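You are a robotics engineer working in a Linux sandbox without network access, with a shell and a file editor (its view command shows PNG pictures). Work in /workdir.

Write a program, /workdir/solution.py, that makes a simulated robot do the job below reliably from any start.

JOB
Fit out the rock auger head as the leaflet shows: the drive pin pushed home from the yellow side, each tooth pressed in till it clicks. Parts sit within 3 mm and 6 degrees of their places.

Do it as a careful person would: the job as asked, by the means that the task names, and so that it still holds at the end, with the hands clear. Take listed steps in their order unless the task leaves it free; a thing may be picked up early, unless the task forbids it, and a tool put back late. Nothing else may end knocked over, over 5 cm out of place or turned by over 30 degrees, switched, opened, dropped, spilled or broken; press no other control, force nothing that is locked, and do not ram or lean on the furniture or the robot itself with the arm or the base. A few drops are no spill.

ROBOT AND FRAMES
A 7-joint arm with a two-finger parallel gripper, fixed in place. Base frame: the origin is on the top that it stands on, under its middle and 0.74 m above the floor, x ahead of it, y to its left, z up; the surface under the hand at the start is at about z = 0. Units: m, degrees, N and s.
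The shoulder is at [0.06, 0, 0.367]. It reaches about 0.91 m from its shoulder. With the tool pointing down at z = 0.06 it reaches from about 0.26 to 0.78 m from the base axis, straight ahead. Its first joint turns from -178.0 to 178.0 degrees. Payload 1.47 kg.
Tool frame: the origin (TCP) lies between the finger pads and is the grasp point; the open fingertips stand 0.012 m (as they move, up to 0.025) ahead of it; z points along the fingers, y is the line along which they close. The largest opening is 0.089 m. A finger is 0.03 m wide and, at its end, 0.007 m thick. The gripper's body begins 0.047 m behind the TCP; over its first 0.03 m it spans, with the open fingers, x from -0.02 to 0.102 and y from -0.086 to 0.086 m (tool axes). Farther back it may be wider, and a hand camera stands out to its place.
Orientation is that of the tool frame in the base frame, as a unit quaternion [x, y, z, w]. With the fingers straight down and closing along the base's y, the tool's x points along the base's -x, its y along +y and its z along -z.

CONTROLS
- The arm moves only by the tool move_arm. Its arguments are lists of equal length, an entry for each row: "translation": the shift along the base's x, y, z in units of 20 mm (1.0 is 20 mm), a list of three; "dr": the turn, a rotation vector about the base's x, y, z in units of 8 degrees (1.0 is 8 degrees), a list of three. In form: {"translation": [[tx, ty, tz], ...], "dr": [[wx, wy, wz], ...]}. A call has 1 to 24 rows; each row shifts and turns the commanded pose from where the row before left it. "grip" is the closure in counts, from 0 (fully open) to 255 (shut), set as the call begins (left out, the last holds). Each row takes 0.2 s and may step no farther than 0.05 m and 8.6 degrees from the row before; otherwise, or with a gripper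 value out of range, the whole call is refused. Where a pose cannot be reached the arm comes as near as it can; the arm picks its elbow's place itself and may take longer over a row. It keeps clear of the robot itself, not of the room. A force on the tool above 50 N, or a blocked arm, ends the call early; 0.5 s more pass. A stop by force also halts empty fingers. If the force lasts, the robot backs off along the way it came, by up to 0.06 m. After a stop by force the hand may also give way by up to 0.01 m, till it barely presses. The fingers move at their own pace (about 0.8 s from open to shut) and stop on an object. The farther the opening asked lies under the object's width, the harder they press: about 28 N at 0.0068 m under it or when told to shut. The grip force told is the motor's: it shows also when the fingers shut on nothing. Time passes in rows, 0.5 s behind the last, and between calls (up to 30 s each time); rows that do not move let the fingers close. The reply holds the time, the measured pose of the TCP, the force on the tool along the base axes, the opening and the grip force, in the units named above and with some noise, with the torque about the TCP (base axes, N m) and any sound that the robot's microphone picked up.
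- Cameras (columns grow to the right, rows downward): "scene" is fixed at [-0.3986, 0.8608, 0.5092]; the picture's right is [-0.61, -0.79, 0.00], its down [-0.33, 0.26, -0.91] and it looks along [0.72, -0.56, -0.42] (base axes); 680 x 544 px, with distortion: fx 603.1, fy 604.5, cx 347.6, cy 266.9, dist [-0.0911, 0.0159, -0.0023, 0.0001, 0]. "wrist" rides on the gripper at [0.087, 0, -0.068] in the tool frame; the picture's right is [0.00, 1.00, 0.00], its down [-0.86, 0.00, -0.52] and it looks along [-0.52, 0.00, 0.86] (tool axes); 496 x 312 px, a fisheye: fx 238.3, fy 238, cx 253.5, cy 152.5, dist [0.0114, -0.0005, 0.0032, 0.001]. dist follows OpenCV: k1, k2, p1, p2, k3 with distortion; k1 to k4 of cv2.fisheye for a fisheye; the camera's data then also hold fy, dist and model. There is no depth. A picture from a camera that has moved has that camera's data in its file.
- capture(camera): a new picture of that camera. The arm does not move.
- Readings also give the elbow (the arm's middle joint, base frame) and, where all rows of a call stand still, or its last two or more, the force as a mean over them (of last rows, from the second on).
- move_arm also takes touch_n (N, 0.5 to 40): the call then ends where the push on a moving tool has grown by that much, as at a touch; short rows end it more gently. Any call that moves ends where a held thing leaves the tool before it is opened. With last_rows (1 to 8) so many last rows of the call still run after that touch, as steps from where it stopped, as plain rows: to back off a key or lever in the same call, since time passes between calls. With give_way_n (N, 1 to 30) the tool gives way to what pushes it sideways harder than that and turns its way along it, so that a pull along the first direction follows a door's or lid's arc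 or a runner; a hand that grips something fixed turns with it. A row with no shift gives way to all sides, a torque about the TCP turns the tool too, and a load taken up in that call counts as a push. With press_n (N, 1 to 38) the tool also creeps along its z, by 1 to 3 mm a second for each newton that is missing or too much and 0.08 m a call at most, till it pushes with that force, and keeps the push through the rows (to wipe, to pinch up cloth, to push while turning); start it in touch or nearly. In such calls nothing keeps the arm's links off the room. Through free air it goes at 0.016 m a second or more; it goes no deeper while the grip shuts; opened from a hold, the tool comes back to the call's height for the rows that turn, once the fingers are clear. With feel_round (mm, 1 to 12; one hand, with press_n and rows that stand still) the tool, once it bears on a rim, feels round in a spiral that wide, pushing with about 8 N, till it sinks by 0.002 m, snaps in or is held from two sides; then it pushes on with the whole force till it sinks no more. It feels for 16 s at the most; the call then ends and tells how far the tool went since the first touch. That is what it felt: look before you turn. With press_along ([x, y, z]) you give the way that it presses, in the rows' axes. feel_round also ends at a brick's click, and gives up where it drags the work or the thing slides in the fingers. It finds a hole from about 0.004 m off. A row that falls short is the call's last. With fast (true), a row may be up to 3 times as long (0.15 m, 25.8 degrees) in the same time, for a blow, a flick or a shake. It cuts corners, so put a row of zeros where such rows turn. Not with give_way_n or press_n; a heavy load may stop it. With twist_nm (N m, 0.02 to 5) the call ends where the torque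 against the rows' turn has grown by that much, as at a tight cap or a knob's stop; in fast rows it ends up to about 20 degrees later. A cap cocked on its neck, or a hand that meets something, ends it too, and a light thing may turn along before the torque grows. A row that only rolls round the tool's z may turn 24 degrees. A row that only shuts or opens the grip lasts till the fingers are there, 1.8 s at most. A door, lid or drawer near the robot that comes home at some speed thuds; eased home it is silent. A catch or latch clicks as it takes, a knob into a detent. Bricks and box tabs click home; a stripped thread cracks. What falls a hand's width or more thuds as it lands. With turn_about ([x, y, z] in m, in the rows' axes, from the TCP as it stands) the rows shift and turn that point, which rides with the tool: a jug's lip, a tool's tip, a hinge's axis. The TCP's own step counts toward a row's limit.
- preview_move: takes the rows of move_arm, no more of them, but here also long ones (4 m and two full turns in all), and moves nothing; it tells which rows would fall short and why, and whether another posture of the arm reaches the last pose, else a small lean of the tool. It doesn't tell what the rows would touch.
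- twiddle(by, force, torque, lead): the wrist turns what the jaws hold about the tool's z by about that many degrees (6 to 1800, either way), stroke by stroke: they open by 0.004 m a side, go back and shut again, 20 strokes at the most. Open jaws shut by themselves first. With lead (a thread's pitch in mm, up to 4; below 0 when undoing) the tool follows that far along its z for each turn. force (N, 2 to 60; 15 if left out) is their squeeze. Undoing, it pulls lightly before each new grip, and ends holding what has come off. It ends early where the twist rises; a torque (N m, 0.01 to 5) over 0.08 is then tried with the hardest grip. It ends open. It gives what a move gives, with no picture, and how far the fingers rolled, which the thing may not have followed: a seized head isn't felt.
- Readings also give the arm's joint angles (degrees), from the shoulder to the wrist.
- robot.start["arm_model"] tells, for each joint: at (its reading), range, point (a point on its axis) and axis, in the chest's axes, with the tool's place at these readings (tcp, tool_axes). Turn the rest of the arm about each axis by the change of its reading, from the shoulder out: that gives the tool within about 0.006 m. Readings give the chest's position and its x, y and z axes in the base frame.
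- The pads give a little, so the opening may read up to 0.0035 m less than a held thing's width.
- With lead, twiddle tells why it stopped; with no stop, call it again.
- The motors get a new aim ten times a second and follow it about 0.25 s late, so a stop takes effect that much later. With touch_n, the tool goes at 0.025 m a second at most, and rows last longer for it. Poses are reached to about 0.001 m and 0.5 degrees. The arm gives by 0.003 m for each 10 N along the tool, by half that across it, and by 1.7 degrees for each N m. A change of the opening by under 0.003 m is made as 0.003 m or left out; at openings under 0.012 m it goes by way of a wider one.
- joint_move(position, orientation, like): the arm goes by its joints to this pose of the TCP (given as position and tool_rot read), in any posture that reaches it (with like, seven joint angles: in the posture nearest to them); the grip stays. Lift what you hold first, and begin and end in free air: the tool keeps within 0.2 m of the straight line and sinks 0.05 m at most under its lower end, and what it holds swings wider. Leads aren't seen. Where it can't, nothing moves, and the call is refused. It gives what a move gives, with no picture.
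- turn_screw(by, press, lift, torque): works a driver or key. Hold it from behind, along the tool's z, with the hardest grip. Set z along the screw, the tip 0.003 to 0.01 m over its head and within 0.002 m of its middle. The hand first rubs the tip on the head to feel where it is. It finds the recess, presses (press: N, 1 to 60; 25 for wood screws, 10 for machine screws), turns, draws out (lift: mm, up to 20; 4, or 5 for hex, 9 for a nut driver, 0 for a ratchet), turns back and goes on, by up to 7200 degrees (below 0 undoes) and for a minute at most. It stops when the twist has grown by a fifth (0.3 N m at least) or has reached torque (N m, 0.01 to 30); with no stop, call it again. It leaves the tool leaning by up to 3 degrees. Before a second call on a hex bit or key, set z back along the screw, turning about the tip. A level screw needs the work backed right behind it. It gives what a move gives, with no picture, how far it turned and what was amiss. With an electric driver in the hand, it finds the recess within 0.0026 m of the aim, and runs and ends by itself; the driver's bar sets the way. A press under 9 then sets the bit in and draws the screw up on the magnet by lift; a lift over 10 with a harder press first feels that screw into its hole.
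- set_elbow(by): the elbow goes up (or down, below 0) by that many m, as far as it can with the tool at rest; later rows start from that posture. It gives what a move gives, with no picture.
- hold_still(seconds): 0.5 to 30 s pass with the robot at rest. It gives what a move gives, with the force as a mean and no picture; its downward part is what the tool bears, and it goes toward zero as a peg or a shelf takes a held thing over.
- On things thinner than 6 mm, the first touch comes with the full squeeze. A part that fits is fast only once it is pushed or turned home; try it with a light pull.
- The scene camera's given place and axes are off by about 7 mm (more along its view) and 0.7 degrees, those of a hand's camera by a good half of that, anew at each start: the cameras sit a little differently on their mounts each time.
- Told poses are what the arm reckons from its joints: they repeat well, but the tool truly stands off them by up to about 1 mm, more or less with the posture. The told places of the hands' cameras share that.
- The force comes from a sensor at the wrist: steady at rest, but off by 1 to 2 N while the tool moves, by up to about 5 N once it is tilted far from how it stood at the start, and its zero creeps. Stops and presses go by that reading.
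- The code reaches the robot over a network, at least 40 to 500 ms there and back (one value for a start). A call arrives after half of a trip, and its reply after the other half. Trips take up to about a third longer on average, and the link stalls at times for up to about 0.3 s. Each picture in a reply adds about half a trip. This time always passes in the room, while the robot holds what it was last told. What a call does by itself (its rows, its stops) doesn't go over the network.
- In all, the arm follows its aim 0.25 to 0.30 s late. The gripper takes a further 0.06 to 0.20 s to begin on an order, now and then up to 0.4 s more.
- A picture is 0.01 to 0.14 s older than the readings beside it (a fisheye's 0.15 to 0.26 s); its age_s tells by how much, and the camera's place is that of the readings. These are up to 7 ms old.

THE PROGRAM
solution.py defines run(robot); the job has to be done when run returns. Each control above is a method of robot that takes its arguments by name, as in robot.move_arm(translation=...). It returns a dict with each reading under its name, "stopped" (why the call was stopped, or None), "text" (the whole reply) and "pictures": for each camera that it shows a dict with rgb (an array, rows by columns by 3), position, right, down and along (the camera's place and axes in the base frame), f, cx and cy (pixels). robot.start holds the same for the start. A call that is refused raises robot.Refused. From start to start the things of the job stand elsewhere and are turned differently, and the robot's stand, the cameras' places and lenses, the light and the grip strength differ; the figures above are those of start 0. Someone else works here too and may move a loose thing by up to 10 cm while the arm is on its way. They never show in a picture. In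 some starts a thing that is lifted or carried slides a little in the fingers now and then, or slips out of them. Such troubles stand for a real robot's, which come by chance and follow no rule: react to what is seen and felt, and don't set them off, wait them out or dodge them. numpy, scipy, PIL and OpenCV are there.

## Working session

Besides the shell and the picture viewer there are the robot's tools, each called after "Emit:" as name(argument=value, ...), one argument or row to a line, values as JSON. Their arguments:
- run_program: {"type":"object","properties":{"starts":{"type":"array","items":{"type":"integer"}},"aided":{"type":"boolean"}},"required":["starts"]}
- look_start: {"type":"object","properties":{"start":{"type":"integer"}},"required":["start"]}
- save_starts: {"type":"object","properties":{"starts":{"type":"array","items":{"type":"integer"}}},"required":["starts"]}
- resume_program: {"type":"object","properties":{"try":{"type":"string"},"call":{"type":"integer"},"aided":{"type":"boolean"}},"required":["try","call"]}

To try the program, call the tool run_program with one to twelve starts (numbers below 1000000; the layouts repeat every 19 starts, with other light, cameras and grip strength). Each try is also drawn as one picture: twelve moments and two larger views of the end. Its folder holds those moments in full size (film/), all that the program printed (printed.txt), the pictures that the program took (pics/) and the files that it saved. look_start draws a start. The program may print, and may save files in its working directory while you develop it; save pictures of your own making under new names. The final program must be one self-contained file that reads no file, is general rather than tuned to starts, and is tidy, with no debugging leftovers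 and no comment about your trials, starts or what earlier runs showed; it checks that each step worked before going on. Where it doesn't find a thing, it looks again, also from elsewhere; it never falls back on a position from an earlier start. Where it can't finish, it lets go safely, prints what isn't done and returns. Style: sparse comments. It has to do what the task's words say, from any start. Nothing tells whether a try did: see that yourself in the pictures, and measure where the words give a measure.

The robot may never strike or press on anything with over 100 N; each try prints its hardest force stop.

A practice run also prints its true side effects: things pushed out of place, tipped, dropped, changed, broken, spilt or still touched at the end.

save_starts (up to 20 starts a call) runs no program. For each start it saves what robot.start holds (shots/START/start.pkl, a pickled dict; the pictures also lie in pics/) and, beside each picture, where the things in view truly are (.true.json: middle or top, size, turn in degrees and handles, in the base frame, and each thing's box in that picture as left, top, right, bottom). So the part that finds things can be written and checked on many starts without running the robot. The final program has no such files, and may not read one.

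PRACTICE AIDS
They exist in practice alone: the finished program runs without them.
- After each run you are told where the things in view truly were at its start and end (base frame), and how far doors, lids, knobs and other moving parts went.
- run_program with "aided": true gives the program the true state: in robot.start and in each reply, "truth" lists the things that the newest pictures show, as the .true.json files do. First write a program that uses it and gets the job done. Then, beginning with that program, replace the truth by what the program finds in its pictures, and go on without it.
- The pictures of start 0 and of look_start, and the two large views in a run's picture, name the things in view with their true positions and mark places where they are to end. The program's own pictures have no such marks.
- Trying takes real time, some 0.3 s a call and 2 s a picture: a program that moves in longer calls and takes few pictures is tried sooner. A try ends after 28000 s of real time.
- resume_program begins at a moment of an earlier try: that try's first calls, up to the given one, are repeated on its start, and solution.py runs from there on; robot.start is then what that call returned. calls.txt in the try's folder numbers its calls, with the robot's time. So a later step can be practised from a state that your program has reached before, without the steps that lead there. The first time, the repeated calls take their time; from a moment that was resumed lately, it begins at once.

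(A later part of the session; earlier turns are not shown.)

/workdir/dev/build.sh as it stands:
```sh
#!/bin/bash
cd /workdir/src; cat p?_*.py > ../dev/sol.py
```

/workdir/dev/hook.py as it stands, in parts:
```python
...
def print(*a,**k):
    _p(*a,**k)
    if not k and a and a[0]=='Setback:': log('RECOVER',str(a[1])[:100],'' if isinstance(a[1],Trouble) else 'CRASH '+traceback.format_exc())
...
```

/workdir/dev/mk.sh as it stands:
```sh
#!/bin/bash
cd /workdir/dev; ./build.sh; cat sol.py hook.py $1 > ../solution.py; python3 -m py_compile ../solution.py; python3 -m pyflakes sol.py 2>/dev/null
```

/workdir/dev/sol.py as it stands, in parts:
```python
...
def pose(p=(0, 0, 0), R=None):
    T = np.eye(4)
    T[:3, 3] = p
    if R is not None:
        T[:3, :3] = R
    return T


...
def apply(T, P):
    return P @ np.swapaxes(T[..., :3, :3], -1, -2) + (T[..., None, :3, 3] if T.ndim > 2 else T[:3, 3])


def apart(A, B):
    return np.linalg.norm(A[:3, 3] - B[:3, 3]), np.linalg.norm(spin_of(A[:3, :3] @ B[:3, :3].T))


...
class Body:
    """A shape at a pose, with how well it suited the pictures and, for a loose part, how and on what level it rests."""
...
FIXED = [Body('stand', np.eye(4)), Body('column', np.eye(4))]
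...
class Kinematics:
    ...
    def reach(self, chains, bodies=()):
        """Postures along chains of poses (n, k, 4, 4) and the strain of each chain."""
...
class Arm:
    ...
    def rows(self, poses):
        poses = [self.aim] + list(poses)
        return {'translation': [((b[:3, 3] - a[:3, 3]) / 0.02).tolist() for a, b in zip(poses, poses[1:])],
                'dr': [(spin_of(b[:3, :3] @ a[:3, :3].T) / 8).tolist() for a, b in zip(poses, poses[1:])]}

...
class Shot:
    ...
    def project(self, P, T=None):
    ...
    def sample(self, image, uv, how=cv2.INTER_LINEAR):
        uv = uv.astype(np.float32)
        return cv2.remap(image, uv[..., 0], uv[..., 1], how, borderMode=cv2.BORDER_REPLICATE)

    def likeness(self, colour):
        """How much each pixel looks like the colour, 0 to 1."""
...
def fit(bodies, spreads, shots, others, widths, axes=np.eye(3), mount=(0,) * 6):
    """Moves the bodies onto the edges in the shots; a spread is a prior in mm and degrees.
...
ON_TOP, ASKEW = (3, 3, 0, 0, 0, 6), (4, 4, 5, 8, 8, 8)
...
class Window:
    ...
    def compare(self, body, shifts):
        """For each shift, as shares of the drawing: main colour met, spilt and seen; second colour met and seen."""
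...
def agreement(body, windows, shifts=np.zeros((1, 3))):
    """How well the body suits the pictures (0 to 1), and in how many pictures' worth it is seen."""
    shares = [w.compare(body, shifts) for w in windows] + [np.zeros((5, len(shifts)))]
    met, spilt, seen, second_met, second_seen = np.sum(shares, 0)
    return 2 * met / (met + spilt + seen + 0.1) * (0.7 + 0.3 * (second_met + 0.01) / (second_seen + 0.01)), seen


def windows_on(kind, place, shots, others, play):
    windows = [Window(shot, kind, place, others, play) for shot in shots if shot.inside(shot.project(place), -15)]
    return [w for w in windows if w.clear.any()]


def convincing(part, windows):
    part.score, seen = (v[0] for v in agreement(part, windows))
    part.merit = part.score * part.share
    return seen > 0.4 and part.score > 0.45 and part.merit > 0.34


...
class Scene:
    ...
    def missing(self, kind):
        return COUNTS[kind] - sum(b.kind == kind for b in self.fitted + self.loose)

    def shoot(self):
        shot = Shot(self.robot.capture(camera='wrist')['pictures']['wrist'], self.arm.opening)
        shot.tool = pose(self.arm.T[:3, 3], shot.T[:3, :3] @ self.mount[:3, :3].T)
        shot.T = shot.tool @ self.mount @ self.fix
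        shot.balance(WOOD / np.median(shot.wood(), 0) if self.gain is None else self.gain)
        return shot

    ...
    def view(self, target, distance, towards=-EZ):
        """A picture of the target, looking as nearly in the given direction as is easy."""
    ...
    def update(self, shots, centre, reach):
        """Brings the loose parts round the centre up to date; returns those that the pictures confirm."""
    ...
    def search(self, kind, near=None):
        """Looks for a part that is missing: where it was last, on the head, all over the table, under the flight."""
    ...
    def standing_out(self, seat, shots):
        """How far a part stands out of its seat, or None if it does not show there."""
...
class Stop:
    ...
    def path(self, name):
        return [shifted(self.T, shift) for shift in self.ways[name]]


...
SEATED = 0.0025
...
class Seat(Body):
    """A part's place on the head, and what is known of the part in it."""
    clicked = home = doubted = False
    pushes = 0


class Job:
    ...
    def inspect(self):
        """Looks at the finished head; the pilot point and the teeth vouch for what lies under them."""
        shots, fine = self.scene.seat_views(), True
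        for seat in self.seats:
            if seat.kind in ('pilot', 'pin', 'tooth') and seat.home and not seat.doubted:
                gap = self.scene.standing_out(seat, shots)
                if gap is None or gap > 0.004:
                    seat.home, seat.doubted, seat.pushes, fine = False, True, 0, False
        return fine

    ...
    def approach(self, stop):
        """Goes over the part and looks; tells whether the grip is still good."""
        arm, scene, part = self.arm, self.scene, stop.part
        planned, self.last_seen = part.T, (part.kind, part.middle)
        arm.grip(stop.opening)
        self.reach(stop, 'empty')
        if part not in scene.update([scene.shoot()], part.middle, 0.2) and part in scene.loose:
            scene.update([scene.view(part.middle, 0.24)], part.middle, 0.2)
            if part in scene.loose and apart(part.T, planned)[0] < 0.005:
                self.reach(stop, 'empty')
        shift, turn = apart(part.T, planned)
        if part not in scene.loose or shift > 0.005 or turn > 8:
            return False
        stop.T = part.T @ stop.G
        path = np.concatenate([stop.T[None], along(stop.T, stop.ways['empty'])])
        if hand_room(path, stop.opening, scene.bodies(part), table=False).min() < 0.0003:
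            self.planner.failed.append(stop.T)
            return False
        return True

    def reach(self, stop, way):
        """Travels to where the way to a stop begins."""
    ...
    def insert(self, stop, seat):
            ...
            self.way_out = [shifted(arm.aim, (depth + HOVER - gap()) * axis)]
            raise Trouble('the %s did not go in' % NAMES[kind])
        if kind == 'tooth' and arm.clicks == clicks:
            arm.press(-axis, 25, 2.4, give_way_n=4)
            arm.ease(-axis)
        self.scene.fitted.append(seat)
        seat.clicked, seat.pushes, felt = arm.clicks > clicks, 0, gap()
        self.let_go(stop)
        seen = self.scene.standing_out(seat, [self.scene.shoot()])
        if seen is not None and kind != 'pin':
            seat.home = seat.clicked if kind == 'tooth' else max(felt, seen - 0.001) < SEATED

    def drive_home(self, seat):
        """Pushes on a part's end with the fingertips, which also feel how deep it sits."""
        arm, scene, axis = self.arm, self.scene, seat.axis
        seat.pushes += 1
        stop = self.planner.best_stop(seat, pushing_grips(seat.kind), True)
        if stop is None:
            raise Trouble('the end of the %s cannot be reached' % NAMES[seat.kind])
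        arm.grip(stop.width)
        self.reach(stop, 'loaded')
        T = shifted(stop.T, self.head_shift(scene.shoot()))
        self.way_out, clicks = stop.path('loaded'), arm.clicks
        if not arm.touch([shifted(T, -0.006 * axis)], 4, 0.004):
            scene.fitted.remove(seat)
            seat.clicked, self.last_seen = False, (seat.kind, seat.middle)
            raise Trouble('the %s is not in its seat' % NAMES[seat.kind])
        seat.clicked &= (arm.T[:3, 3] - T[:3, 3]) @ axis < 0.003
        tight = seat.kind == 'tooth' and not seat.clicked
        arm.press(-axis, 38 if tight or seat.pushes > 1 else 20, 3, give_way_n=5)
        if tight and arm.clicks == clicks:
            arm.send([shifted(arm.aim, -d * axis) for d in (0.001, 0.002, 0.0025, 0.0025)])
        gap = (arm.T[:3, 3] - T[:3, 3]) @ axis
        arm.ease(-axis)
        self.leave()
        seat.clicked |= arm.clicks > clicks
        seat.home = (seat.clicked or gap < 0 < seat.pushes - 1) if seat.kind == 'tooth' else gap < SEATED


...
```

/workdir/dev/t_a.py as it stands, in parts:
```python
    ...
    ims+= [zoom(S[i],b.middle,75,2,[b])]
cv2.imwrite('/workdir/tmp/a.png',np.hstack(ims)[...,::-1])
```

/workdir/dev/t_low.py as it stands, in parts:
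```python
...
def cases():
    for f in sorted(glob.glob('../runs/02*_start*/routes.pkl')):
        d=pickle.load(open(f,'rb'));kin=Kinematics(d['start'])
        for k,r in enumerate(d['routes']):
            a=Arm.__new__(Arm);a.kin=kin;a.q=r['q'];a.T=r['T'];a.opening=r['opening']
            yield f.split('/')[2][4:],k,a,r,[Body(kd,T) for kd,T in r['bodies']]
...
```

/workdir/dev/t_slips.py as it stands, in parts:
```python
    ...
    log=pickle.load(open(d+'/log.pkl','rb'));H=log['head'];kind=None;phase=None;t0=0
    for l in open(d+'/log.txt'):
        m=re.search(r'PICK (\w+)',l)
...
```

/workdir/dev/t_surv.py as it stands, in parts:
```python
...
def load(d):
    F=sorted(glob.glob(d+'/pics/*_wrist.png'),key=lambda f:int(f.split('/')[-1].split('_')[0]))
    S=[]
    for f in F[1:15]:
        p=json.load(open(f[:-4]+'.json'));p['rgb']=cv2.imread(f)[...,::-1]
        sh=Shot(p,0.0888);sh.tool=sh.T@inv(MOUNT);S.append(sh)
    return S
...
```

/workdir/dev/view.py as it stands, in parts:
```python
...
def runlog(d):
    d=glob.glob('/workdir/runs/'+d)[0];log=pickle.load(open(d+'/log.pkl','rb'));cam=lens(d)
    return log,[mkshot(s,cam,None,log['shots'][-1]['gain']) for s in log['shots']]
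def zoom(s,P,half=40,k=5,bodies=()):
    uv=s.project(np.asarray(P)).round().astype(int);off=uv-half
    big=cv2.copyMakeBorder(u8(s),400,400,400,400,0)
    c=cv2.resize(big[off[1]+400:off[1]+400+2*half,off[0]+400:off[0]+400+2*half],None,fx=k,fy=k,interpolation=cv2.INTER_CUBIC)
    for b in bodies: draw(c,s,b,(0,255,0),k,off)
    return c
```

```bash
cd /workdir/dev; cat view.py; sed -n 1,215p ../src/p4_vision.py
```

```text
from data import *
def runlog(d):
    d=glob.glob('/workdir/runs/'+d)[0];log=pickle.load(open(d+'/log.pkl','rb'));cam=lens(d)
    return log,[mkshot(s,cam,None,log['shots'][-1]['gain']) for s in log['shots']]
def zoom(s,P,half=40,k=5,bodies=()):
    uv=s.project(np.asarray(P)).round().astype(int);off=uv-half
    big=cv2.copyMakeBorder(u8(s),400,400,400,400,0)
    c=cv2.resize(big[off[1]+400:off[1]+400+2*half,off[0]+400:off[0]+400+2*half],None,fx=k,fy=k,interpolation=cv2.INTER_CUBIC)
    for b in bodies: draw(c,s,b,(0,255,0),k,off)
    return c
# ---------------------------------------------------------------- pictures

WOOD = np.array([175.0, 145.0, 100.0])
# For each colour, the mix of red, green and blue that falls at its edge and is blind to shade on wood.
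CONTRAST = {'blue': (-0.45, 0, 0.78), 'red': (0.65, -0.78, 0), 'orange': (0.65, -0.78, 0), 'brass': (0.25, 0.3, -0.87),
            'yellow': (0.3, 0.3, -0.7), 'steel': (-0.35, -0.18, 0.87), 'white': (-0.2, 0.1, 0.87),
            'dark': (-0.75, -0.45, 0.1), 'hole': (-0.58, -0.58, -0.58), 'tip': (0.8, 0, -0.6)}


class Shot:
    """A picture with its camera, and for the hand's camera the tool's pose and opening."""

    def __init__(self, picture, opening=None):
        R = Rotation.from_matrix(np.array([picture['right'], picture['down'], picture['along']]).T).as_matrix()
        self.T = pose(picture['position'], R)
        self.focal = np.array([picture['f'], picture.get('fy', picture['f'])])
        self.centre = np.array([picture['cx'], picture['cy']])
        self.k, self.fisheye = np.array(picture.get('dist', [0] * 5), float), picture.get('model') == 'fisheye'
        self.tool, self.opening = None, opening
        self.raw = cv2.GaussianBlur(np.asarray(picture['rgb'], np.float32), (0, 0), 0.6)
        self.size = np.array(self.raw.shape[1::-1])
        self.balance(np.ones(3))

    def balance(self, gain):
        self.rgb, self.maps = self.raw * gain.astype(np.float32), {}

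    def wood(self):
        """The colour of the commonest warm pixels."""
        r, g, b = self.raw[::3, ::3].reshape(-1, 3).T
        warm = (r > 60) & (r < 250) & (b > 0.35 * r) & (b < 0.8 * r) & (g > 0.66 * r) & (g < r)
        return np.c_[r, g, b][warm]

    def project(self, P, T=None):
        T, k = self.T if T is None else T, self.k
        Q = (P - T[:3, 3]) @ T[:3, :3]
        if self.fisheye:
            r = np.hypot(Q[..., 0], Q[..., 1]) + 1e-12
            t = np.minimum(np.arctan2(r, Q[..., 2]), 1.6)
            return Q[..., :2] * (t * np.polyval([*k[3::-1], 1], t * t) / r)[..., None] * self.focal + self.centre
        x, y = (np.clip(Q[..., i] / np.maximum(Q[..., 2], 1e-3), -1.2, 1.2) for i in (0, 1))
        r2 = x * x + y * y
        g = 1 + r2 * (k[0] + r2 * (k[1] + r2 * k[4]))
        return np.stack([x * g + 2 * k[2] * x * y + k[3] * (r2 + 2 * x * x),
                         y * g + k[2] * (r2 + 2 * y * y) + 2 * k[3] * x * y], -1) * self.focal + self.centre

    def rays(self, uv):
        m, k = (np.asarray(uv, float) - self.centre) / self.focal, self.k
        d = np.hypot(m[..., 0], m[..., 1]) + 1e-12
        t = d
        for _ in range(5):
            t = d / np.polyval([*k[3::-1], 1] if self.fisheye else [k[1], k[0], 1], t * t)
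        t = t if self.fisheye else np.arctan(t)
        return np.concatenate([m * (np.sin(t) / d)[..., None], np.cos(t)[..., None]], -1) @ self.T[:3, :3].T

    def inside(self, uv, rim=4):
        ok = np.all((uv > rim) & (uv < self.size - 1 - rim), -1)
        return ok & (np.linalg.norm(uv - self.centre, axis=-1) < 255 - rim) if self.fisheye else ok

    def sample(self, image, uv, how=cv2.INTER_LINEAR):
        uv = uv.astype(np.float32)
        return cv2.remap(image, uv[..., 0], uv[..., 1], how, borderMode=cv2.BORDER_REPLICATE)

    def likeness(self, colour):
        """How much each pixel looks like the colour, 0 to 1."""
        if colour not in self.maps:
            r, g, b = np.moveaxis(self.rgb + 4, 2, 0)
            light, cold, redness = (r + g + b) / 3, 2 * b / (r + g), r / g

            def up(v, lo, hi):
                return np.clip((v - lo) / (hi - lo), 0, 1)

            self.maps[colour] = {
                'blue': lambda: up(b / r, 1.3, 1.9) * up(g / r, 1.15, 1.45) * up(g, 45, 70),
                'red': lambda: up(redness, 1.6, 2.3) * up(b / g, 0.62, 0.8),
                'orange': lambda: up(redness, 1.4, 1.75) * up(b / g, 0.8, 0.62),
                'brass': lambda: up(cold, 0.56, 0.44) * up(redness, 1.55, 1.38),
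                'yellow': lambda: up(cold, 0.55, 0.4) * up(redness, 1.6, 1.4) * up(light, 70, 110),
                'steel': lambda: up(cold, 0.72, 0.88) * up(b / r, 1.6, 1.3) * up(light, 45, 70),
                'grey': lambda: up(cold, 0.75, 0.9) * up(b / r, 1.7, 1.4) * up(light, 190, 160),
                'white': lambda: up(cold, 0.72, 0.84) * up(b, 125, 165),
                'dark': lambda: up(cold, 0.68, 0.82) * up(light, 125, 95) * up(b / r, 1.7, 1.4),
            }[colour]().astype(np.float32)
        return self.maps[colour]

    def blockers(self, bodies):
        return list(bodies) + ([] if self.tool is None else [Body('hand', self.tool, Hand.at(self.opening).shape)])

    def free_run(self, rays, bodies):
        """How far each ray gets before one of the bodies or the fingers stop it."""
        run = np.full(len(rays), np.inf)
        for body in self.blockers(bodies):
            run = np.minimum(run, body.hits(self.T[:3, 3], rays).min(0))
        return run

    def unhidden(self, bodies):
        """Marks, at half size, the pixels that show none of the bodies, the robot's stand or the fingers."""
        key = tuple(b.T.tobytes() for b in bodies)
        if key not in self.maps:
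            uv = np.stack(np.meshgrid(*(np.arange(0, n, 2) for n in self.size)), -1)
            free = np.isinf(self.free_run(self.rays(uv.reshape(-1, 2)), bodies + FIXED)).reshape(uv.shape[:2])
            self.maps[key] = cv2.erode(free.astype(np.float32), np.ones((3, 3)))
        return self.maps[key]

    def sees(self, P, bodies, slack=0.003):
        to = P - self.T[:3, 3]
        return self.inside(self.project(P)) & (self.free_run(unit(to), bodies) > np.linalg.norm(to, axis=1) - slack)


def circle(centre, axis, radius, n=28):
    t = np.arange(n) * 2 * np.pi / n
    out = np.c_[np.cos(t), np.sin(t), np.zeros(n)] @ (np.eye(3) if abs(axis[2]) > 0.999 else swing(EZ, axis)).T
    return centre + radius * out, np.cross(axis, out), out


def segment(a, b, out, gap=0.003):
    n = int(np.clip(np.linalg.norm(b - a) / gap, 2, 24))
    share = (np.arange(n)[:, None] + 1) / (n + 1)
    return a + share * (b - a), np.tile(unit(b - a), (n, 1)), np.tile(out, (n, 1))


def contour(piece, eye):
    """Curves on a loft that may bound it as seen from the eye: points, tangents and outward directions."""
    if piece.round:
        curves = [circle(z * EZ, EZ, r, int(12 + 1000 * r)) for z, r in zip(piece.z, piece.size)]
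        eye = apply(inv(piece.at), eye)
        slope = np.diff(piece.size)[0] / np.diff(piece.z)[0]
        lean = (piece.size[0] + slope * (eye[2] - piece.z[0])) / np.hypot(*eye[:2])
        for side in (-1, 1) if abs(lean) < 0.95 else ():
            t = np.arctan2(eye[1], eye[0]) + side * np.arccos(lean)
            out = np.array([np.cos(t), np.sin(t), 0])
            curves.append(segment(*(r * out + z * EZ for z, r in zip(piece.z, piece.size)), out, 0.002))
        R = piece.at[:3, :3].T
        return [(apply(piece.at, P), along @ R, out @ R) for P, along, out in curves]
    low, high = piece.rings
    pairs = [(ring[i - 1], ring[i]) for ring in (low, high) for i in range(4)] + list(zip(low, high))
    return [segment(a, b, unit((a + b) / 2 - piece.middle)) for a, b in pairs]


class Edges:
    """Model edge points of one body in one picture, in the body's frame."""

    def __init__(self, shot, T, curves):
        self.shot = shot
        self.P, along, out = (np.vstack([c[0][i] for c in curves]) for i in range(3))
        self.contrast = np.vstack([np.tile(CONTRAST.get(colour, (0, 0, 0)), (len(c[0]), 1)) for c, colour in curves])
        self.uv = shot.project(apply(T, self.P))
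        tangent = unit(shot.project(apply(T, self.P + 1e-4 * along)) - self.uv)
        self.normal = np.c_[-tangent[:, 1], tangent[:, 0]]
        self.normal *= np.sign(np.sum(self.normal * (shot.project(apply(T, self.P + 1e-4 * out)) - self.uv), 1))[:, None]

    def keep(self, which):
        self.P, self.contrast, self.uv, self.normal = (a[which] for a in (self.P, self.contrast, self.uv, self.normal))

    def measure(self, width):
        """Finds each edge along its normal."""
        s = np.arange(-width - 1, width + 1.01, 0.25)
        line = self.uv[:, None] + self.normal[:, None] * s[:, None]
        side = np.c_[-self.normal[:, 1], self.normal[:, 0]][:, None]
        profile = sum(self.shot.sample(self.shot.rgb, line + k * side, cv2.INTER_CUBIC) for k in (-0.8, 0, 0.8)) / 3
        fall, s = (profile[:, :-6] - profile[:, 6:]) / 1.5, s[3:-3]
        fall = np.where(self.contrast.any(1)[:, None], np.einsum('nsc,nc->ns', fall, self.contrast),
                        np.linalg.norm(fall, axis=2))
        a, b, c = fall[:, :-2], fall[:, 1:-1], fall[:, 2:]
        merit = np.where((b >= a) & (b >= c), b, 0) * np.exp(-0.5 * (s[1:-1] / width) ** 2)
        n, i = np.arange(len(b)), merit.argmax(1)
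        a, b, c = a[n, i], b[n, i], c[n, i]
        offset = s[1:-1][i] + 0.25 * np.clip(0.5 * (a - c) / np.minimum(a - 2 * b + c, -1e-6), -1, 1)
        self.found = self.uv + self.normal * offset[:, None]
        self.weight = np.where(merit[n, i] > 0, np.clip((b - 2.5) / 7, 0, 1), 0)

    def misses(self, T, camera=None):
        return np.sum((self.shot.project(apply(T, self.P), camera) - self.found) * self.normal, 1)


def part_edges(body, shot, others):
    """The outline of a body and the rims of its holes, as far as the picture shows them."""
    eye, lofts = apply(inv(body.T), shot.T[:3, 3]), body.shape.lofts
    curves = [(c, piece.colour) for piece in lofts if piece.colour in CONTRAST for c in contour(piece, eye)]
    holes = [(circle(c, a, r), 'hole') for c, a, r in body.shape.holes if unit(eye - c) @ a > 0.45]
    if body.kind == 'tooth' and angle(eye - 0.066 * EZ, EZ) < 25:
        holes.append((circle(0.066 * EZ, EZ, 0.0056, 20), 'tip'))
    edges = Edges(shot, body.T, curves + holes)
    names = np.concatenate([np.full(len(c[0]), colour, object) for c, colour in curves + holes])
    palette = np.array([piece.colour for piece in lofts] + [''], object)
    distance = np.linalg.norm(apply(body.T, edges.P) - shot.T[:3, 3], axis=1)
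    ok, shown = shot.inside(edges.uv), []
    for offset in (-1, 0.8, 2.5):
        rays = shot.rays(edges.uv + offset * edges.normal)
        shown.append(palette[np.vstack([body.hits(shot.T[:3, 3], rays), np.full(len(rays), 9.0)]).argmin(0)])
    for offset in (-2, 2):
        ok &= shot.free_run(shot.rays(edges.uv + offset * edges.normal), others) > distance - 0.002
    ok &= body.hits(shot.T[:3, 3], shot.rays(edges.uv)).min(0) > distance - 0.003
    ok &= np.isin(names, ['hole', 'tip']) | ((shown[0] == names) & (shown[1] != names) & (shown[2] != names))
    minor = np.isin(names, ['dark', 'steel']) & (shown[2] != '')
    if body.kind == 'collar':
        edges.contrast[names == 'hole'] = np.negative(CONTRAST['steel'])
        edges.contrast *= body.middle[2] < 0.02
        ok &= (names != 'hole') | ((edges.P - [0, 0, 0.01]) @ eye > -0.3 * 0.018 * np.hypot(*eye[:2]))
    edges.keep(ok & ~minor)
    return edges


def head_edges(body, shot, others):
    eye, curves = apply(inv(body.T), shot.T[:3, 3]), []
    for T in POCKETS:
        facing = unit(eye - T[:3, 3]) @ T[:3, 2]
        if facing > 0.35:
            curves += [(circle(T[:3, 3], T[:3, 2], 0.01212), 'hole'), (circle(T[:3, 3], T[:3, 2], 0.01883), None)]
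        if facing < 0.85:
            curves += [(c, None) for c in contour(Loft('grey', -23, -2, 18.83, at=T), eye)[2:]]
    curves += [(segment(WEDGE[0], WEDGE[1], -EY), 'yellow'), (segment(WEDGE[2], WEDGE[3], EY), 'yellow'),
               (circle(0.092 * EZ, EZ, 0.0279), None)]
    if eye[0] < 0.1:
        curves.append((segment(WEDGE[1], WEDGE[2], EX), 'yellow'))
    edges = Edges(shot, body.T, curves)
```

```bash
cd /workdir/dev; cat > t_gone.py <<'E'
from view import *
log,shots=runlog('025_start3016')
T=pose([0.151,0.447,0]);b=Body('sleeve',T);rows=[]
for i in (20,21,22,30):
    s=shots[i];others=[Body(k,T) for k,T in log['shots'][i]['bodies'] if np.linalg.norm(T[:3,3]-b.T[:3,3])>0.02]+FIXED
    w=windows_on('sleeve',b.middle,[s],others,0.008);print(i,agreement(b,w),[np.round(v,2) for v in w[0].compare(b,np.zeros((1,3)))])
    t=Body('sleeve',T);fit([t],[ON_TOP],[s],others,(4,2.5,1.5));print('  fit',t.share,t.count,convincing(t,w),t.score,t.merit,(t.middle-b.middle)*1e3)
    uv=s.project(apply(T,np.array([[0.013,0,0.037],[-0.013,0,0.037],[0,0.013,0.037],[0,-0.013,0.037]])))
    print('  top rgb',s.sample(s.rgb,uv[None])[0].round().tolist(),'raw',s.sample(s.raw,uv[None])[0].round().tolist())
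    a=zoom(s,b.middle,50,3);keep=s.rgb;s.rgb=np.repeat(s.likeness('brass')[...,None],3,2)*255;c=zoom(s,b.middle,50,3,[b]);s.rgb=keep
    rows.append(np.vstack([a,c]))
cv2.imwrite('/workdir/tmp/a.png',np.hstack(rows)[...,::-1]);print(log['shots'][-1]['gain'])
E
python3 t_gone.py
```

```text
20 (array([0.37]), array([1.])) [array([0.25], dtype=float32), array([0.02], dtype=float32), array([1.], dtype=float32), array([0.], dtype=float32), array([0.], dtype=float32)]
  fit 0.6376811594202898 44 False 0.37704090392898754 0.24043188076631086 [ 0.21 -0.25  0.  ]
  top rgb [[239.0, 228.0, 139.0], [240.0, 228.0, 186.0], [240.0, 228.0, 165.0], [240.0, 228.0, 159.0]] raw [[255.0, 255.0, 160.0], [255.0, 255.0, 213.0], [255.0, 255.0, 189.0], [255.0, 255.0, 182.0]]
21 (array([0.89]), array([1.])) [array([0.96], dtype=float32), array([0.1], dtype=float32), array([1.], dtype=float32), array([0.], dtype=float32), array([0.], dtype=float32)]
  fit 0.9473684210526315 54 True 0.8966683807533564 0.8494753080821271 [-0.34  0.3   0.  ]
  top rgb [[203.0, 167.0, 64.0], [218.0, 180.0, 69.0], [206.0, 169.0, 62.0], [203.0, 166.0, 63.0]] raw [[216.0, 187.0, 74.0], [232.0, 202.0, 79.0], [218.0, 189.0, 71.0], [215.0, 186.0, 72.0]]
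22 (array([0.38]), array([1.])) [array([0.26], dtype=float32), array([0.02], dtype=float32), array([1.], dtype=float32), array([0.], dtype=float32), array([0.], dtype=float32)]
  fit 0.6086956521739131 42 False 0.38670433323482695 0.2353852463168512 [ 0.17 -0.28  0.  ]
  top rgb [[240.0, 228.0, 138.0], [239.0, 228.0, 177.0], [240.0, 228.0, 161.0], [240.0, 228.0, 153.0]] raw [[255.0, 255.0, 158.0], [254.0, 255.0, 203.0], [255.0, 255.0, 184.0], [255.0, 255.0, 175.0]]
30 (array([0.43]), array([1.])) [array([0.3], dtype=float32), array([0.01], dtype=float32), array([1.], dtype=float32), array([0.], dtype=float32), array([0.], dtype=float32)]
  fit 0.6956521739130435 48 False 0.42642171655902106 0.29664119412801465 [-0.28 -0.54  0.  ]
  top rgb [[240.0, 228.0, 127.0], [239.0, 227.0, 165.0], [240.0, 228.0, 157.0], [239.0, 228.0, 139.0]] raw [[255.0, 255.0, 145.0], [254.0, 254.0, 189.0], [255.0, 255.0, 180.0], [254.0, 255.0, 160.0]]
[0.94 0.89 0.87]
```

View /workdir/tmp/a.png

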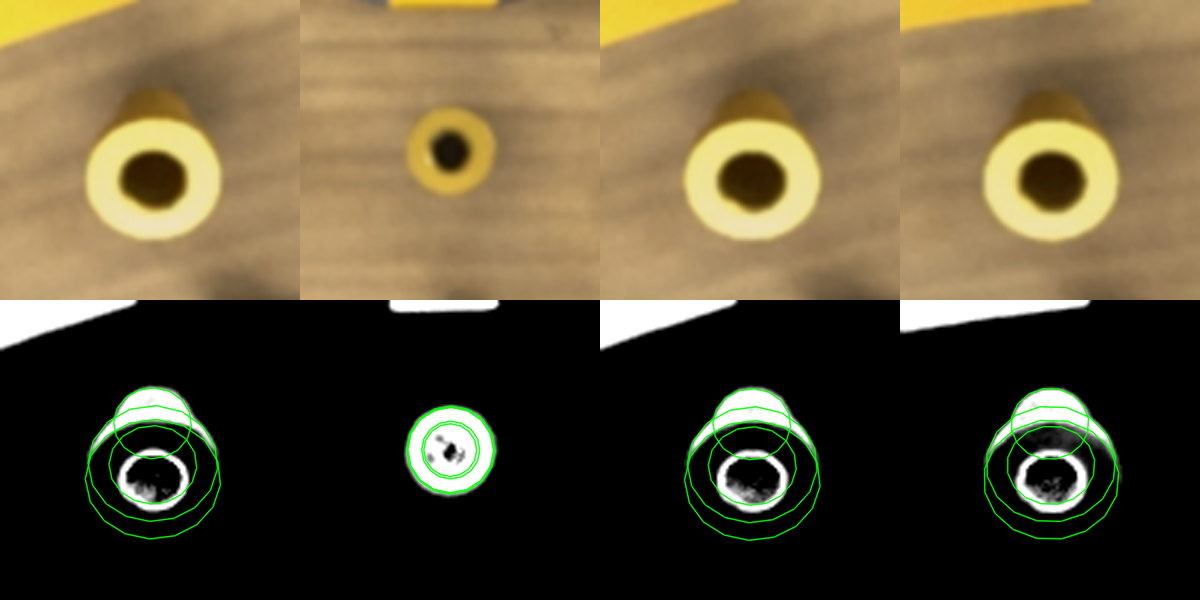

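```bash
cd /workdir/dev; cat > t_glare.py <<'E'
from view import *
import os,re
def up(v,lo,hi): return np.clip((v-lo)/(hi-lo),0,1)
tiles=[];tot=0;hit=0;res=[]
for d in sorted(glob.glob('/workdir/runs/02[0-5]_*')+glob.glob('/workdir/runs/01[679]_*')):
    if not os.path.exists(d+'/log.pkl'): continue
    log=pickle.load(open(d+'/log.pkl','rb'));g=log['shots'][-1]['gain'];best=(0,None)
    for i,s in enumerate(log['shots']):
        raw=s['raw'].astype(np.float32);r,gg,b=np.moveaxis(raw*g+4,2,0);cold=2*b/(r+gg)
        m=up(raw[...,0],240,250)*up(r/gg,1.2,1.12)*up(cold,0.86,0.78)*(1-up(cold,0.56,0.44))
        n=(m>.5).sum();tot+=1;hit+=n>100
        if n>best[0]: best=(n,i,m)
    if best[0]>100:
        raw=log['shots'][best[1]]['raw'].copy();cs,_=cv2.findContours((best[2]>.5).astype(np.uint8),cv2.RETR_LIST,cv2.CHAIN_APPROX_NONE)
        cv2.drawContours(raw,cs,-1,(255,0,255),1);cv2.putText(raw,'%s #%d %d'%(os.path.basename(d),best[1],best[0]),(5,20),0,.6,(0,255,0),2);res.append((best[0],raw))
print(tot,hit,len(res),sorted(r[0] for r in res))
res.sort(key=lambda r:-r[0]);t=[r[1] for r in res[:12]];t+=[t[0]*0]*(12-len(t))
cv2.imwrite('/workdir/tmp/a.png',np.vstack([np.hstack(t[i:i+3]) for i in range(0,12,3)])[...,::-1])
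E
python3 t_glare.py; echo GONE counts; grep -c GONE ../runs/02[0-2]*/log.txt | tr '\n' ' ' | sed 's#../runs/##g; s#/log.txt##g'; echo; python3 - <<'E'
import re,glob,numpy as np,collections
F=collections.defaultdict(list)
for f in glob.glob('/workdir/runs/02[0-5]_*/log.txt'):
    kind=None;last=None
    for l in open(f):
        m=re.search(r'(INSERT|DRIVE) (\w+)',l)
        if m: kind=m.groups();last=None
        m=re.search(r'(touch \w+|press \S+( feel)?) +p\[(.*?)\]',l)
        if m: last=float(m.group(3).split()[2])
        if ' home ' in l and last is not None: F[kind].append(last)
for k,v in sorted(F.items()): print(k,len(v),np.percentile(v,[5,50,90,97,100]).round(1))
E
```

```text
4028 83 17 [np.int64(136), np.int64(163), np.int64(180), np.int64(198), np.int64(205), np.int64(218), np.int64(258), np.int64(260), np.int64(269), np.int64(272), np.int64(279), np.int64(362), np.int64(367), np.int64(386), np.int64(387), np.int64(396), np.int64(1670)]
GONE counts
020_start1014:0 020_start1015:0 020_start1020:0 020_start2:38 021_start2001:0 021_start2002:0 021_start2003:0 021_start2004:0 021_start2005:1 021_start2006:0 021_start2007:0 021_start2008:0 021_start2009:0 021_start2010:0 022_start0:0 022_start1:0 022_start1015:0 022_start1020:0 022_start16:0 022_start17:0 022_start2:0 022_start2007:0 022_start2008:0 022_start2010:0 
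('DRIVE', 'pilot') 3 [-1.4 -0.9 -0.7 -0.7 -0.7]
('DRIVE', 'pin') 27 [-1.9 -1.3 -0.9 -0.8 -0.6]
('DRIVE', 'sleeve') 8 [0.5 2.  3.2 3.2 3.2]
('DRIVE', 'tooth') 36 [-4.1 -0.1  1.   1.1  2.5]
('INSERT', 'collar') 26 [-1.  -0.4 -0.2 -0.1  0. ]
('INSERT', 'pilot') 26 [-0.6  0.2  1.   5.3 11.1]
('INSERT', 'pin') 26 [-1.6 -0.4  1.2  1.5  1.6]
('INSERT', 'sleeve') 99 [0.1 0.9 1.9 2.9 5.2]
('INSERT', 'tooth') 96 [-0.4  0.8  2.   2.7  3.7]
```

View /workdir/tmp/a.png

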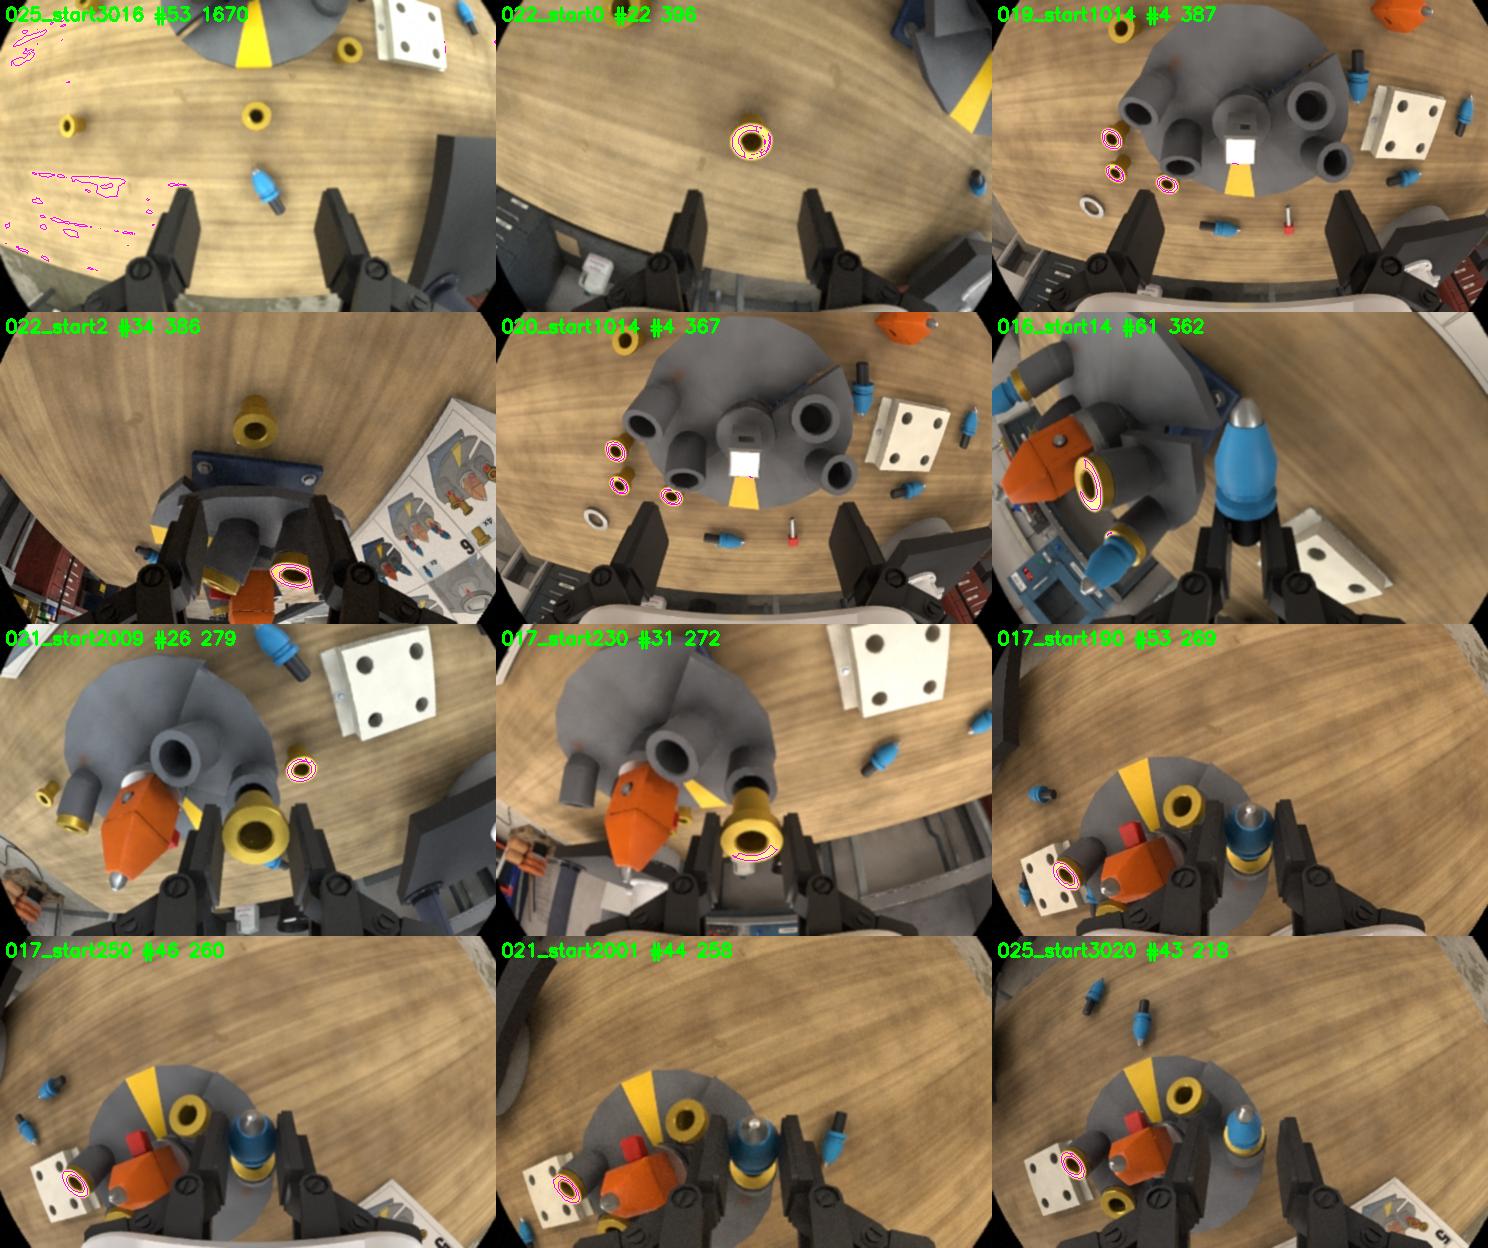

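```bash
cd /workdir; python3 - <<'E'
p='src/p4_vision.py';s=open(p).read()
s=s.replace("""            self.maps[colour] = {
""","""            def glare():
                return up(self.raw[..., :2].min(2), 238, 250) * up(cold, 0.86, 0.78)

            self.maps[colour] = {
""")
s=s.replace("'brass': lambda: up(cold, 0.56, 0.44) * up(redness, 1.55, 1.38),","'brass': lambda: np.maximum(up(cold, 0.56, 0.44) * up(redness, 1.55, 1.38), glare()),")
open(p,'w').write(s)
p='src/p8_job.py';s=open(p).read()
old=s[s.index("        if part not in scene.update([scene.shoot()], part.middle, 0.2) and part in scene.loose:"):s.index("        shift, turn = apart(part.T, planned)")]
new='''        if part not in scene.update([scene.shoot()], part.middle, 0.2):
            if part not in scene.loose and scene.missing(part.kind):
                scene.loose.append(part)
            if part in scene.loose:
                scene.update([scene.view(part.middle, 0.24)], part.middle, 0.2)
            if part in scene.loose and apart(part.T, planned)[0] < 0.005:
                self.reach(stop, 'empty')
'''
s=s.replace(old,new)
s=s.replace('''        """Goes over the part and looks; tells whether the grip is still good."""''','''        """Goes over the part and looks, if need be also from above; tells whether the grip is still good."""''')
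s=s.replace('''        if part not in scene.loose or shift > 0.005 or turn > 8:
            return False
''','''        if part not in scene.loose:
            self.planner.failed.append(stop.T)
        if part not in scene.loose or shift > 0.005 or turn > 8:
            return False
''')
s=s.replace('''    clicked = home = doubted = False
    pushes = 0
''','''    clicked = home = doubted = False
    pushes, seen = 0, None
''')
s=s.replace('''                gap = self.scene.standing_out(seat, shots)
                if gap is None or gap > 0.004:
''','''                seat.seen = self.scene.standing_out(seat, shots)
                if seat.seen is None or seat.seen > 0.004:
''')
s=s.replace('''        seen = self.scene.standing_out(seat, [self.scene.shoot()])
        if seen is not None and kind != 'pin':
            seat.home = seat.clicked if kind == 'tooth' else max(felt, seen - 0.001) < SEATED
''','''        seat.seen = self.scene.standing_out(seat, [self.scene.shoot()])
        if seat.seen is not None and kind != 'pin':
            seat.home = seat.clicked if kind == 'tooth' else max(felt, seat.seen - 0.001) < SEATED
''')
s=s.replace('''        seat.home = (seat.clicked or gap < 0 < seat.pushes - 1) if seat.kind == 'tooth' else gap < SEATED
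''','''        if seat.kind == 'tooth':
            seat.home = seat.clicked or (gap < 0 and seat.pushes > 1)
        else:
            seat.home = gap < SEATED or (seat.pushes > 1 and seat.seen is not None and (gap + seat.seen) / 2 < SEATED)
''')
open(p,'w').write(s)
E
diff -r tmp/src_v6 src | grep -c '^[<>]'; cd dev; ./build.sh; awk 'length>125' sol.py
sed -i 's/m=up(raw\[...,0\],240,250)\*up(r\/gg,1.2,1.12)/m=up(raw[...,:2].min(2),238,250)/' t_glare.py; python3 t_glare.py; python3 t_gone.py | grep -v "top rgb"; python3 t_glare.py >/dev/null
```

```text
33
4028 42 10 [np.int64(110), np.int64(172), np.int64(203), np.int64(211), np.int64(211), np.int64(250), np.int64(268), np.int64(288), np.int64(302), np.int64(890)]
20 (array([0.87]), array([1.])) [array([0.87], dtype=float32), array([0.02], dtype=float32), array([1.], dtype=float32), array([0.], dtype=float32), array([0.], dtype=float32)]
  fit 0.6376811594202898 44 True 0.8742519711371126 0.5574940105801877 [ 0.21 -0.25  0.  ]
21 (array([0.89]), array([1.])) [array([0.96], dtype=float32), array([0.1], dtype=float32), array([1.], dtype=float32), array([0.], dtype=float32), array([0.], dtype=float32)]
  fit 0.9473684210526315 54 True 0.8966683807533564 0.8494753080821271 [-0.34  0.3   0.  ]
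22 (array([0.87]), array([1.])) [array([0.86], dtype=float32), array([0.02], dtype=float32), array([1.], dtype=float32), array([0.], dtype=float32), array([0.], dtype=float32)]
  fit 0.6086956521739131 42 True 0.870853940384536 0.5300850071905872 [ 0.17 -0.28  0.  ]
30 (array([0.87]), array([1.])) [array([0.86], dtype=float32), array([0.02], dtype=float32), array([1.], dtype=float32), array([0.], dtype=float32), array([0.], dtype=float32)]
  fit 0.6956521739130435 48 True 0.8675639551803676 0.6035227514298209 [-0.28 -0.54  0.  ]
[0.94 0.89 0.87]
```

View /workdir/tmp/a.png

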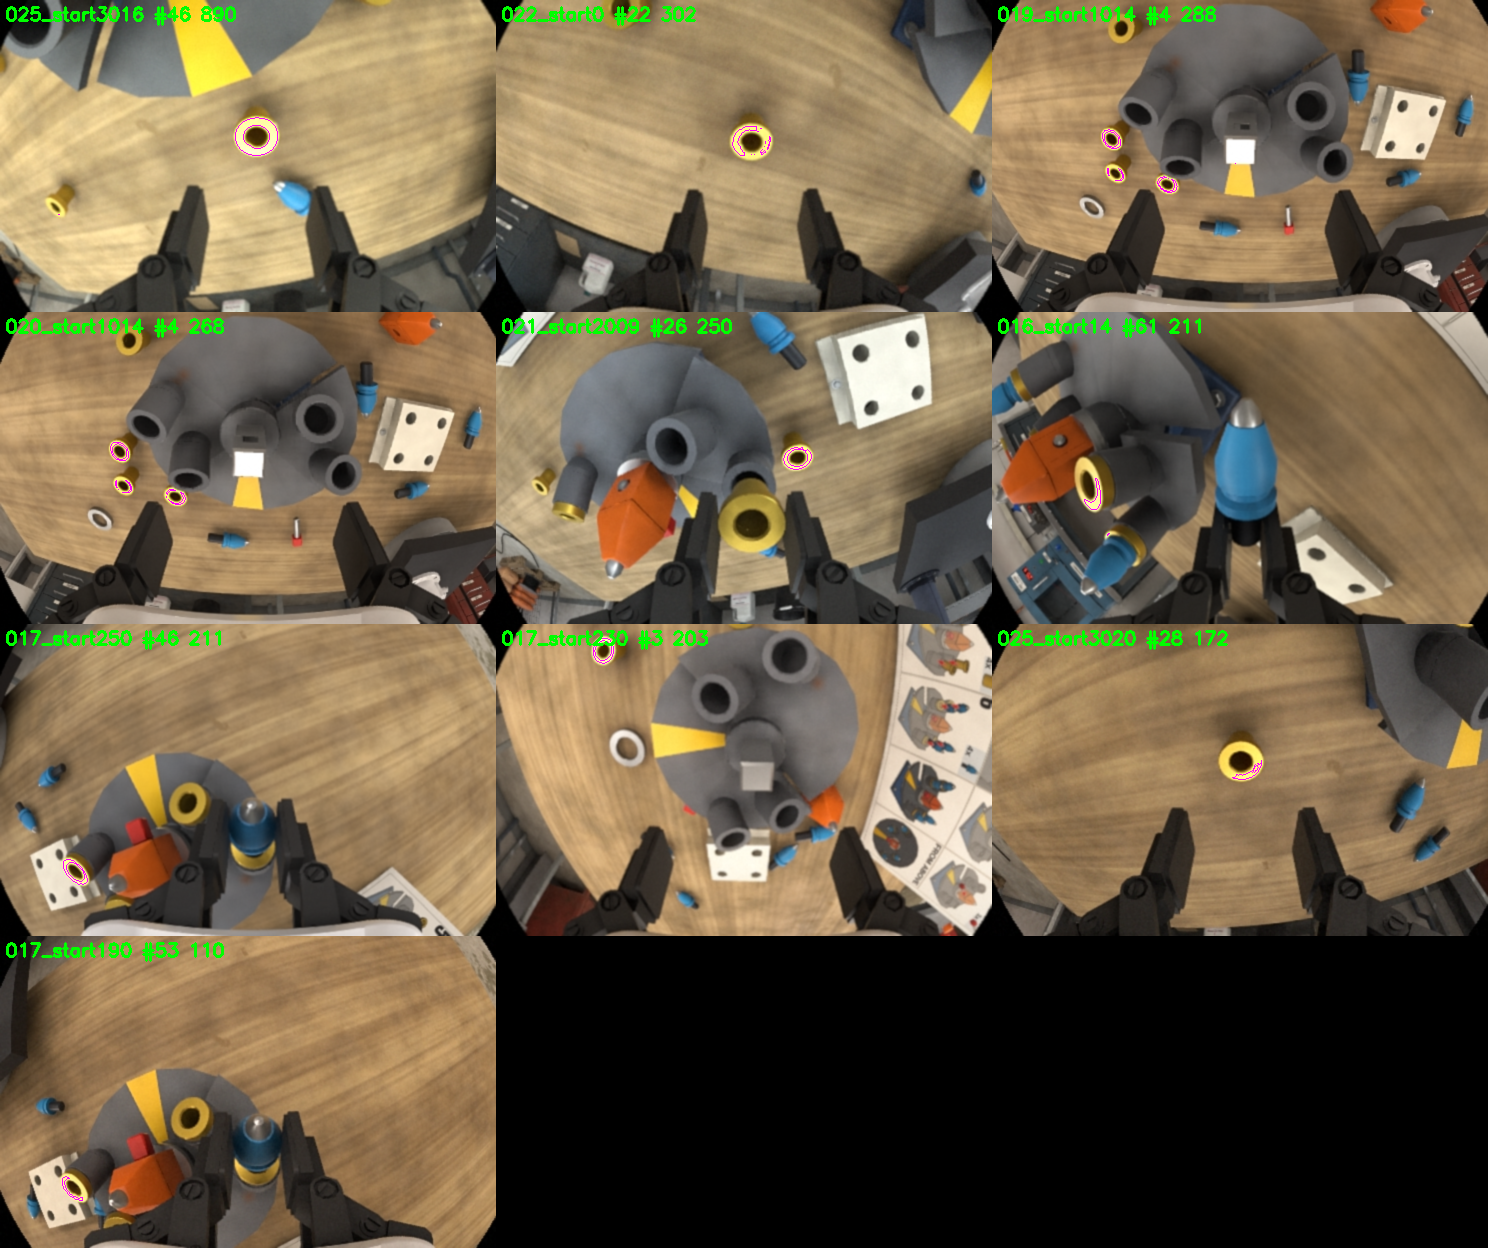

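```bash
cd /workdir/dev; ./mk.sh; echo built
```

```text
built
```

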